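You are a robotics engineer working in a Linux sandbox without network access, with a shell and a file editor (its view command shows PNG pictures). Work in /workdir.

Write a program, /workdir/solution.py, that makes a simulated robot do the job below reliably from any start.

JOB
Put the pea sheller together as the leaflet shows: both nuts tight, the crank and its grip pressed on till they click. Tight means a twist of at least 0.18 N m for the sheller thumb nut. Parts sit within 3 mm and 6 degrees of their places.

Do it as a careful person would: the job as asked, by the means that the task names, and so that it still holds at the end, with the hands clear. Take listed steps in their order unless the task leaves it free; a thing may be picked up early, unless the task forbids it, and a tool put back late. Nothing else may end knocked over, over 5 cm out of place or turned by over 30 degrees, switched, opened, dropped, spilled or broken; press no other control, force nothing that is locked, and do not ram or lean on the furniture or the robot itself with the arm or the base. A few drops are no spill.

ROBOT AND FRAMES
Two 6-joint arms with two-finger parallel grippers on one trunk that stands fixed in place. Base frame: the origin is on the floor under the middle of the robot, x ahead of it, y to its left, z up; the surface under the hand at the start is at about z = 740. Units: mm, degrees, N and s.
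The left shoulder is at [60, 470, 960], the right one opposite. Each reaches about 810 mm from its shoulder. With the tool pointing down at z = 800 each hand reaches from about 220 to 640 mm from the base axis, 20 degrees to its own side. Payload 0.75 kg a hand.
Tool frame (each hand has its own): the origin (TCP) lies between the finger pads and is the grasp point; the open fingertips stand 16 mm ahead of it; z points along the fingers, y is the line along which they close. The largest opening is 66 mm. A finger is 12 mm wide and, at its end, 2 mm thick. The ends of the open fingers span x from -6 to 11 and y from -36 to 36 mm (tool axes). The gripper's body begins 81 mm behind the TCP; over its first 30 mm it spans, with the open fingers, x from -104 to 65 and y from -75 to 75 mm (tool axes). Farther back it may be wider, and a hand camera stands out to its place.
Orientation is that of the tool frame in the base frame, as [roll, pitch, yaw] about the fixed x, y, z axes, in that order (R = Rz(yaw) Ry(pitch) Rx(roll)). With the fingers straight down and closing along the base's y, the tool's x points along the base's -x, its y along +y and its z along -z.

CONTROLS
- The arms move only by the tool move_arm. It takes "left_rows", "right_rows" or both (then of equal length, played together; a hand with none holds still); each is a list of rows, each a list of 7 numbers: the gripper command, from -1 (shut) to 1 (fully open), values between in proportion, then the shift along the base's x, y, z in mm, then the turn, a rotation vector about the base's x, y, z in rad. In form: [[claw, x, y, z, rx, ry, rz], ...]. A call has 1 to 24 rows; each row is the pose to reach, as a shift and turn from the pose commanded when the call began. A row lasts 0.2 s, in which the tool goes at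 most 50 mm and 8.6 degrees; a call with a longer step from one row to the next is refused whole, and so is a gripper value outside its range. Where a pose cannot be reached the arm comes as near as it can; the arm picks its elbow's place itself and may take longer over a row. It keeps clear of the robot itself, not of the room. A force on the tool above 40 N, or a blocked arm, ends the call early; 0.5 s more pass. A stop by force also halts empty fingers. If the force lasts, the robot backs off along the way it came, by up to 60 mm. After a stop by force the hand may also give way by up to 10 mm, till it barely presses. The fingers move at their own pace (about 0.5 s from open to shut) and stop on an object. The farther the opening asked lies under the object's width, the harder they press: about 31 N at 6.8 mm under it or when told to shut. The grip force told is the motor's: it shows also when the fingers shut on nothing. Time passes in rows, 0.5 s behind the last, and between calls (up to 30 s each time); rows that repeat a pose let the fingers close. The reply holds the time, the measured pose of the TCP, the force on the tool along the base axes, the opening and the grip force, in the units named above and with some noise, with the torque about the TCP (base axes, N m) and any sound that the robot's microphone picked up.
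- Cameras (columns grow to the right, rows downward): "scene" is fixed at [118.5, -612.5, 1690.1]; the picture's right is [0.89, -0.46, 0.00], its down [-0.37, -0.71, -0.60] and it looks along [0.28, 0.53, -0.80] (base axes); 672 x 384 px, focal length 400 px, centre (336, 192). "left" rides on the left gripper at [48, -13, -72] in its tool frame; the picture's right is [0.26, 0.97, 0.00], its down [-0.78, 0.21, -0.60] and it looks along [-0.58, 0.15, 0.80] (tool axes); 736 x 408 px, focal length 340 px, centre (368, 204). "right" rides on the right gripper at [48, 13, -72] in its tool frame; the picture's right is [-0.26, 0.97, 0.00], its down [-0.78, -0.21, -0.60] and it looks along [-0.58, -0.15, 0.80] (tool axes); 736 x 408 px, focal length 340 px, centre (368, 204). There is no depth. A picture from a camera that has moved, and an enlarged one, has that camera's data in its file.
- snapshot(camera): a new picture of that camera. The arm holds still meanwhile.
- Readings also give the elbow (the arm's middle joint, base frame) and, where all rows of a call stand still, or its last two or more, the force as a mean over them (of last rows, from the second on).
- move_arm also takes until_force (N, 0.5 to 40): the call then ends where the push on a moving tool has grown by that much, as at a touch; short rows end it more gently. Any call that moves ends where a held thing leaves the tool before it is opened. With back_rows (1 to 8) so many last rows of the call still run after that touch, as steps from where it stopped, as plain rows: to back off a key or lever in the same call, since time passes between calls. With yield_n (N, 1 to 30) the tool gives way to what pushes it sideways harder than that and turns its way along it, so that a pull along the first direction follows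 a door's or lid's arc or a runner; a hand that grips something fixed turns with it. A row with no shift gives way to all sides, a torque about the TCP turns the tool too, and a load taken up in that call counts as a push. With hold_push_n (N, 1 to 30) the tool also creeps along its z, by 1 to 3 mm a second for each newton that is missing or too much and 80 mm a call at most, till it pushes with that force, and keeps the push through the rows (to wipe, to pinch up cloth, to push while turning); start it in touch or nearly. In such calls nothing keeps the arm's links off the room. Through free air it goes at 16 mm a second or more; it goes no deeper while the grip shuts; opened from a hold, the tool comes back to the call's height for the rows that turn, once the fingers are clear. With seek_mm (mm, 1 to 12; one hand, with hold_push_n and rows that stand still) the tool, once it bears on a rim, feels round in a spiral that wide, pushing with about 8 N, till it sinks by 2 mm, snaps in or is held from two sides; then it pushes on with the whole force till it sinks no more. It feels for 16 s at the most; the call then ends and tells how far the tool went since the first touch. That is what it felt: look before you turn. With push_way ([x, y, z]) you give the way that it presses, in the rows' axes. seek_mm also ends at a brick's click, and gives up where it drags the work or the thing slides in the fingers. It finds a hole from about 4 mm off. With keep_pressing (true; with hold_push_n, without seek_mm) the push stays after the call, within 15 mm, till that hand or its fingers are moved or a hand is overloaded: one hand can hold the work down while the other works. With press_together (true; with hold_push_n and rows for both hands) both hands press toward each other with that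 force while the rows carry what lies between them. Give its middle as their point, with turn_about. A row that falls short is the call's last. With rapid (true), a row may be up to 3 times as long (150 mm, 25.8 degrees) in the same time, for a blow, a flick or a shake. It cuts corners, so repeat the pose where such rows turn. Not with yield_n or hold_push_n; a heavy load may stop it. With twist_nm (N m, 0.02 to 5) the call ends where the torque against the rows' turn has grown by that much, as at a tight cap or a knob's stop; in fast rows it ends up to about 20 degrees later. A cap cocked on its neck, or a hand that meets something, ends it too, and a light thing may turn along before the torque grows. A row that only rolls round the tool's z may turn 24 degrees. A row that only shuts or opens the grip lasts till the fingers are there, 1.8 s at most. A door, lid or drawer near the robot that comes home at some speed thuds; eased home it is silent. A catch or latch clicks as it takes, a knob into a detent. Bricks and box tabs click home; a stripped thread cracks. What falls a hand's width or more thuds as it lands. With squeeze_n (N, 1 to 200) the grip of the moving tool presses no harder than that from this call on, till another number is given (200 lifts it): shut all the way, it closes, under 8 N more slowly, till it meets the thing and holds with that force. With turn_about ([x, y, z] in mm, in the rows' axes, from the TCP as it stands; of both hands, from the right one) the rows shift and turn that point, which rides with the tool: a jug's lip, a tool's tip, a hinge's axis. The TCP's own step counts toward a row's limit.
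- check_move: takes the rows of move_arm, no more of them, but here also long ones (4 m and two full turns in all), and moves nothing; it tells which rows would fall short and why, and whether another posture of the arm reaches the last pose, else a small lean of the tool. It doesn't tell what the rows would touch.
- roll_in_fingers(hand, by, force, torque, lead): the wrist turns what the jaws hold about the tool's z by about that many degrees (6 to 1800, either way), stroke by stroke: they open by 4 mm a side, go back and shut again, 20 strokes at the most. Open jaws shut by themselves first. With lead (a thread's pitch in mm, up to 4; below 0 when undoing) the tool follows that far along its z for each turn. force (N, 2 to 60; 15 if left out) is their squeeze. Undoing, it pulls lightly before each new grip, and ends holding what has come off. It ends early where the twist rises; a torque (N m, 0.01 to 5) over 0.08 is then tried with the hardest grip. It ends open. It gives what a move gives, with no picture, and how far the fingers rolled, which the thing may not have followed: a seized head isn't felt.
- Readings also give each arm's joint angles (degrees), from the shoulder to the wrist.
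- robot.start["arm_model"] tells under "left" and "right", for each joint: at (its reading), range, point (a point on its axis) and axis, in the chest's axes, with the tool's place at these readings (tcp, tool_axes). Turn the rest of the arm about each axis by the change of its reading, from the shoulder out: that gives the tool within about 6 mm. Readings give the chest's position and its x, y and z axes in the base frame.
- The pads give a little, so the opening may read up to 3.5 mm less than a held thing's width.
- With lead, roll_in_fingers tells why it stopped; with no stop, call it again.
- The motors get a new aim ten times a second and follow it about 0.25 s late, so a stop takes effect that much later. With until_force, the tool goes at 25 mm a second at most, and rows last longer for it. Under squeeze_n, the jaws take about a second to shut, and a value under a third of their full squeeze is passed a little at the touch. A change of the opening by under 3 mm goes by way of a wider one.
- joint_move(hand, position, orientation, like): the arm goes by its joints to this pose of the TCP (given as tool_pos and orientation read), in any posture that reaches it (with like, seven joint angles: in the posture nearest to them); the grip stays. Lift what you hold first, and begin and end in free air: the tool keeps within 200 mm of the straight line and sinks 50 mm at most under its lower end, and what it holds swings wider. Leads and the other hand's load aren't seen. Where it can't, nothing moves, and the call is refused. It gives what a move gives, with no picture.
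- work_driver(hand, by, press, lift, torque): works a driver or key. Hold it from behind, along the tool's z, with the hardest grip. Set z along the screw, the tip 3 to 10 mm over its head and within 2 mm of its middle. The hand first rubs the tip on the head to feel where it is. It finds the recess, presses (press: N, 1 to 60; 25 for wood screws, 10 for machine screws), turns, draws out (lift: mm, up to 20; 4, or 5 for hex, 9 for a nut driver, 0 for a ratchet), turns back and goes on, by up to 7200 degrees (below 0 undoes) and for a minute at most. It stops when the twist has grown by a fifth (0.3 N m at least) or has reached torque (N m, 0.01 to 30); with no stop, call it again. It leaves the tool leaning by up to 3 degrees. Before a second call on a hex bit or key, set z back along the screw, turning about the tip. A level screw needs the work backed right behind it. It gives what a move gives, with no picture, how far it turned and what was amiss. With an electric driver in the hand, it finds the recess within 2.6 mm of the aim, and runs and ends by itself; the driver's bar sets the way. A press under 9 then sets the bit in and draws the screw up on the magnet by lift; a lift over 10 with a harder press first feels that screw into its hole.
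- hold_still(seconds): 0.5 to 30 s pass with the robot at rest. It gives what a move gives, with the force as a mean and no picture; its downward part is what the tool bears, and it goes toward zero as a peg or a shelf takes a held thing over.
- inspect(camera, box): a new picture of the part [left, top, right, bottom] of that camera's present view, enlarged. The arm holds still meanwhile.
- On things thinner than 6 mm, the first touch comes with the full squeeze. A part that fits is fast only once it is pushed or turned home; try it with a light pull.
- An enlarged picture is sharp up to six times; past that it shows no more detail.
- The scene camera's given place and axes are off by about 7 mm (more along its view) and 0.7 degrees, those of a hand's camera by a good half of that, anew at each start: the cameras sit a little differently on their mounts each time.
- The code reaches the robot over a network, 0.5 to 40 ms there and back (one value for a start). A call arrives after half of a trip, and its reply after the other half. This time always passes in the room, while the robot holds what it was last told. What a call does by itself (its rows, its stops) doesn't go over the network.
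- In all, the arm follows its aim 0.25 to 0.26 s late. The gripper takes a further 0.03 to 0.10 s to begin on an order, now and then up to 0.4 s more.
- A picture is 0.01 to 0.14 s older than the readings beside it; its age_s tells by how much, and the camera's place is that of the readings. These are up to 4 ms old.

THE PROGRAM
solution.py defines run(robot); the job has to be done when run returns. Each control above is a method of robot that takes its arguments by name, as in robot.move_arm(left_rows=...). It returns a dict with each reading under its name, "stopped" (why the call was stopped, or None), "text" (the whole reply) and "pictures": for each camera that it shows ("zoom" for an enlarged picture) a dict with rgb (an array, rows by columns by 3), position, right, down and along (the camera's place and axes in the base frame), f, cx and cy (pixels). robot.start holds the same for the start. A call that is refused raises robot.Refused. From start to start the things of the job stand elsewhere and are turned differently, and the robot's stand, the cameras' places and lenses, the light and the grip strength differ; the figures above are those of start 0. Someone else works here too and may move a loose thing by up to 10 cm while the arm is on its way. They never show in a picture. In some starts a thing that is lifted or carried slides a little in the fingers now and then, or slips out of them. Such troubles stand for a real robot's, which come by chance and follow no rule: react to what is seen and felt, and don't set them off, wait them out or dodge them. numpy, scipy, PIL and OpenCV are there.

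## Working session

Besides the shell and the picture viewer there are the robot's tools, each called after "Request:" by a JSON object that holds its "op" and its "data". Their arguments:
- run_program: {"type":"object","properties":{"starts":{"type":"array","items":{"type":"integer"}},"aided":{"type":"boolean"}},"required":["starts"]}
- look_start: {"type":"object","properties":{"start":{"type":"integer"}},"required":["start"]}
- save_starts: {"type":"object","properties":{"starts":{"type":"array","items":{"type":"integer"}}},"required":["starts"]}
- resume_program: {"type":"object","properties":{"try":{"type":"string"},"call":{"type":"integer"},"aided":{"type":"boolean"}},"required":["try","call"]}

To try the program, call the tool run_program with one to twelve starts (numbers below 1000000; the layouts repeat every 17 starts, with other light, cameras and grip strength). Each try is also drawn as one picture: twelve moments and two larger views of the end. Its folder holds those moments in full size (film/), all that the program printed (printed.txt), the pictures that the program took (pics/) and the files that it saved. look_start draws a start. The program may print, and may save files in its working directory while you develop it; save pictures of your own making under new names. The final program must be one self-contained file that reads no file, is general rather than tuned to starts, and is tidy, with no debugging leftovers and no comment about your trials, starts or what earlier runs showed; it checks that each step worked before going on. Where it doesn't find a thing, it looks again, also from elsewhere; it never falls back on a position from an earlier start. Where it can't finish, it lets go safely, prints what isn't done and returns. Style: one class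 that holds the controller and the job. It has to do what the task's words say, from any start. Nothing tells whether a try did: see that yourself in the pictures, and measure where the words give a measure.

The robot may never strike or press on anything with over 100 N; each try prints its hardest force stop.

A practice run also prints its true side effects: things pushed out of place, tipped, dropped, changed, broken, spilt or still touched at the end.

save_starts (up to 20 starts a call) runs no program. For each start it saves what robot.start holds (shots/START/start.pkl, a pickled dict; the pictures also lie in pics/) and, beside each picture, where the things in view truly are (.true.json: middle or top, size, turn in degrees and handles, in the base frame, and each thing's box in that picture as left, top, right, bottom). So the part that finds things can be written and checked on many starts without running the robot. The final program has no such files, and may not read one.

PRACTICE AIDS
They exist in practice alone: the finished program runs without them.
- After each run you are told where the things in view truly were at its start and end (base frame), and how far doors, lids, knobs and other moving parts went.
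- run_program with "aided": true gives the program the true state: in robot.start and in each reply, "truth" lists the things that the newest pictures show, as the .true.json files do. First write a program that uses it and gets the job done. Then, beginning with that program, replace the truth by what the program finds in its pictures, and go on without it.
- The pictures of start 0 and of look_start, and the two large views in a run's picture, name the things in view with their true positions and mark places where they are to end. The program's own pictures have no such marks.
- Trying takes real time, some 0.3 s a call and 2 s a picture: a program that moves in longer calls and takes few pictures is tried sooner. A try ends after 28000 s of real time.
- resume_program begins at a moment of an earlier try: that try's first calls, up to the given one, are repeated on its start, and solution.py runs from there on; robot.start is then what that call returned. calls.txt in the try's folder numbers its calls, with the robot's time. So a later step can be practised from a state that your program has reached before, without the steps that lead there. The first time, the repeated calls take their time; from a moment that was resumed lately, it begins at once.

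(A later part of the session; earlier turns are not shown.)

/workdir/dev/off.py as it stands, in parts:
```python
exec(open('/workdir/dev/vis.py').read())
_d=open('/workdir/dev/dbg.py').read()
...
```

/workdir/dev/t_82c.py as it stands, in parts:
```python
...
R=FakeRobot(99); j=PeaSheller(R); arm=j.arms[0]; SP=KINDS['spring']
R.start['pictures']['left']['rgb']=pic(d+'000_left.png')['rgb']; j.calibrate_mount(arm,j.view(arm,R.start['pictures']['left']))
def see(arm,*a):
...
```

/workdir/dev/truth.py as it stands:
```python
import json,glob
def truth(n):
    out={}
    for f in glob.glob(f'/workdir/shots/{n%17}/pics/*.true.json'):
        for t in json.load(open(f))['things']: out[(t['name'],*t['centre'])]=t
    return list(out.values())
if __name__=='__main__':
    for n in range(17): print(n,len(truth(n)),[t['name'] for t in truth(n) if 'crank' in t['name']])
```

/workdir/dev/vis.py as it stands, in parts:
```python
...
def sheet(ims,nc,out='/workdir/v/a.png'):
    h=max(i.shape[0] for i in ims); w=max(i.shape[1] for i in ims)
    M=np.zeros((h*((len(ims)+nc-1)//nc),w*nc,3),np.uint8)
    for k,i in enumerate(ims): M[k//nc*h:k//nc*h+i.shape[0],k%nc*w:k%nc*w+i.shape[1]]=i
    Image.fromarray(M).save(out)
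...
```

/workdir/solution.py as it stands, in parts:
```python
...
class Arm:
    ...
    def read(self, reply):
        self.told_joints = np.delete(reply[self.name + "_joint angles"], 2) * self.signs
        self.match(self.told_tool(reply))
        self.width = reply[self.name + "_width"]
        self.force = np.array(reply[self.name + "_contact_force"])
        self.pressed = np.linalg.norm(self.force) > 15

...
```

```bash
cd /workdir && cmp solution.py runs/039_start117/solution.py && echo "solution.py is the tried file" && python3 - <<'EOF'
import numpy as np
E={82:"385 92 96|B392 31 861|G427 97 824|F392 30 824|G344 87 824|W449 99 767|Y321 86 767|R383 92 893|N358 152 897|N372 29 897|C377 187 788|H377 201 761",
101:"345 40 -91|F344 -22 824|G386 39 824|G302 40 824|W281 41 767|Y408 40 767|D345 29 813|T345 41 843|R346 39 893|N364 -23 897|N365 101 897|C344 -55 788|H344 -69 761",
102:"349 25 91|F349 88 824|B349 87 861|G391 25 824|F350 -37 824|B349 -37 861|S348 88 872|G307 25 824|W413 27 767|Y285 24 767|D349 37 813|T349 25 843|R347 24 893|N328 87 897|N330 -37 897|C349 121 788",
103:"383 121 -81|B393 60 861|G342 114 824|F394 60 824|G424 128 824|W319 111 767|Y447 130 767|D385 111 813|T383 122 843|R385 122 893|N393 185 897|N413 63 897|C400 28 788|H402 14 761",
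104:"380 -5 -90|F380 58 824|B380 -66 861|G338 -5 824|F381 -66 824|G422 -4 824|W317 -3 767|Y443 -4 767|D381 -15 813|T380 -3 843|R381 -5 893|N400 57 897|N400 -67 897|C380 -99 788|H379 -114 761",
105:"384 114 -91|B383 52 861|G342 114 824|F384 52 824|G426 113 824|W320 115 767|Y449 113 767|D385 103 813|T384 115 843|R385 113 893|N403 51 897|N405 175 897|C384 19 788|H384 4 761",
106:"356 95 -91|F355 33 824|B354 33 861|G313 96 824|G397 93 824|W292 97 767|Y419 93 767|D356 84 813|T356 95 843|R356 95 893|N377 156 897|N374 32 897|C355 0 788|H356 -14 761",
110:"378 1 -92|G420 1 824|F376 -61 824|G336 3 824|W313 3 767|Y441 0 767|D378 -9 813|R378 1 893|N399 63 897|N396 -61 897|C376 -93 788|H376 -108 761",
114:"347 91 -91|F347 153 824|G389 90 824|F346 29 824|B346 29 861|S345 29 872|G305 92 824|W282 93 767|Y412 89 767|D347 79 813|T346 92 843|R348 91 893|N366 29 897|N367 153 897|C345 -5 788|H344 -19 761",
115:"380 94 -92|F378 32 824|B378 32 861|G338 95 824|G422 92 824|W315 96 767|Y445 91 767|D380 83 813|T381 94 843|R382 95 893|N402 155 897|N398 31 897|C378 -1 788|H378 -15 761",
116:"385 94 95|G427 98 824|G343 91 824|W450 98 767|Y322 89 767|R384 94 893|N360 154 897|N370 30 897|C379 188 788|H380 203 761",
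117:"368 166 -87|F365 229 824|G326 163 824|F371 105 824|B371 105 861|G409 168 824|W304 162 767|Y432 168 767|D369 155 813|T367 167 843|R370 167 893|N391 105 897|N385 229 897|C374 72 788|H375 57 761"}
P=dict(F=[(62,0,824),(-62,0,824)],B=[(62,0,861),(-62,0,861)],S=[(62,0,872),(-62,0,872)],G=[(0,42,824),(0,-42,824)],W=[(0,-64,767)],Y=[(0,64,767)],
       D=[(11,0,813)],T=[(0,0,843)],R=[(0,1,893)],N=[(62,20,897),(-62,20,897)],C=[(95,0,788)],H=[(109,0,761)])
for s,t in E.items():
    f,*ps=t.split('|'); x,y,a=map(float,f.split()); c,n=np.cos(np.radians(a)),np.sin(np.radians(a)); w=[]
    for p in ps:
        u,v,z=map(float,p[1:].split()); q=np.array([c*(u-x)+n*(v-y),-n*(u-x)+c*(v-y),z])
        w.append((round(min(np.linalg.norm(q-np.array(k)) for k in P[p[0]]),1),p[0]))
    print(s,'worst',max(w))
EOF
python3 - <<'EOF'
exec(open('/workdir/dev/vis.py').read())
def num(f): return int(os.path.basename(f).split('_')[0])
ims=[]
for s in (82,101,102,103,104,105,106,110,114,115,116,117):
    fs=sorted([f for f in glob.glob('/workdir/runs/039_start%d/pics/*.png'%s) if f.endswith(('left.png','right.png'))],key=num)
    im=cv2.resize(np.array(Image.open(fs[-1]).convert('RGB'))[::-1,::-1][:,110:626].copy(),None,fx=.7,fy=.7,interpolation=cv2.INTER_AREA)
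    cv2.putText(im,'%d'%s,(3,14),0,0.5,(255,255,255),1,cv2.LINE_AA); ims.append(im)
sheet(ims,4,'/workdir/v/ends.png')
EOF
grep -n -i "start [0-9]\|trial\|debug\|truth\|open(\|pickle\|TODO" solution.py; grep -n "print(" solution.py
```

```text
solution.py is the tried file
82 worst (np.float64(3.4), 'H')
101 worst (np.float64(1.5), 'Y')
102 worst (np.float64(1.9), 'C')
103 worst (np.float64(2.3), 'C')
104 worst (np.float64(2.2), 'W')
105 worst (np.float64(2.2), 'H')
106 worst (np.float64(1.9), 'H')
110 worst (np.float64(1.8), 'H')
114 worst (np.float64(1.5), 'H')
115 worst (np.float64(1.8), 'H')
116 worst (np.float64(4.5), 'H')
117 worst (np.float64(1.4), 'Y')
2377:        print("setback:", setback)
2389:                print("setback:", another)
2423:                print("setback:", setback)
2432:            print("stopped:", setback)
2436:        print("not done: " + ", ".join(undone) if undone else "The pea sheller is put together.")
```

View /workdir/v/ends.png

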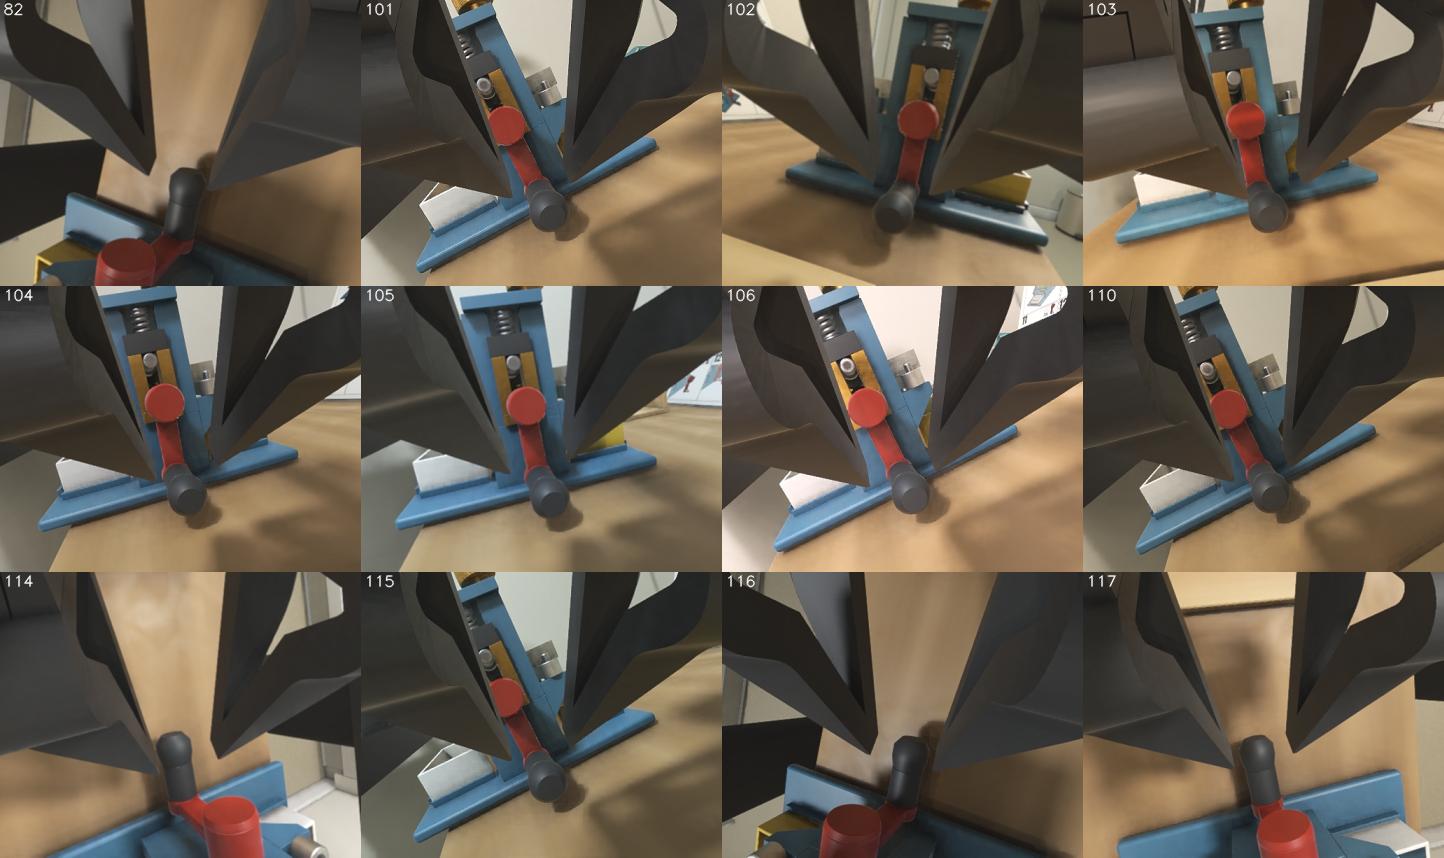

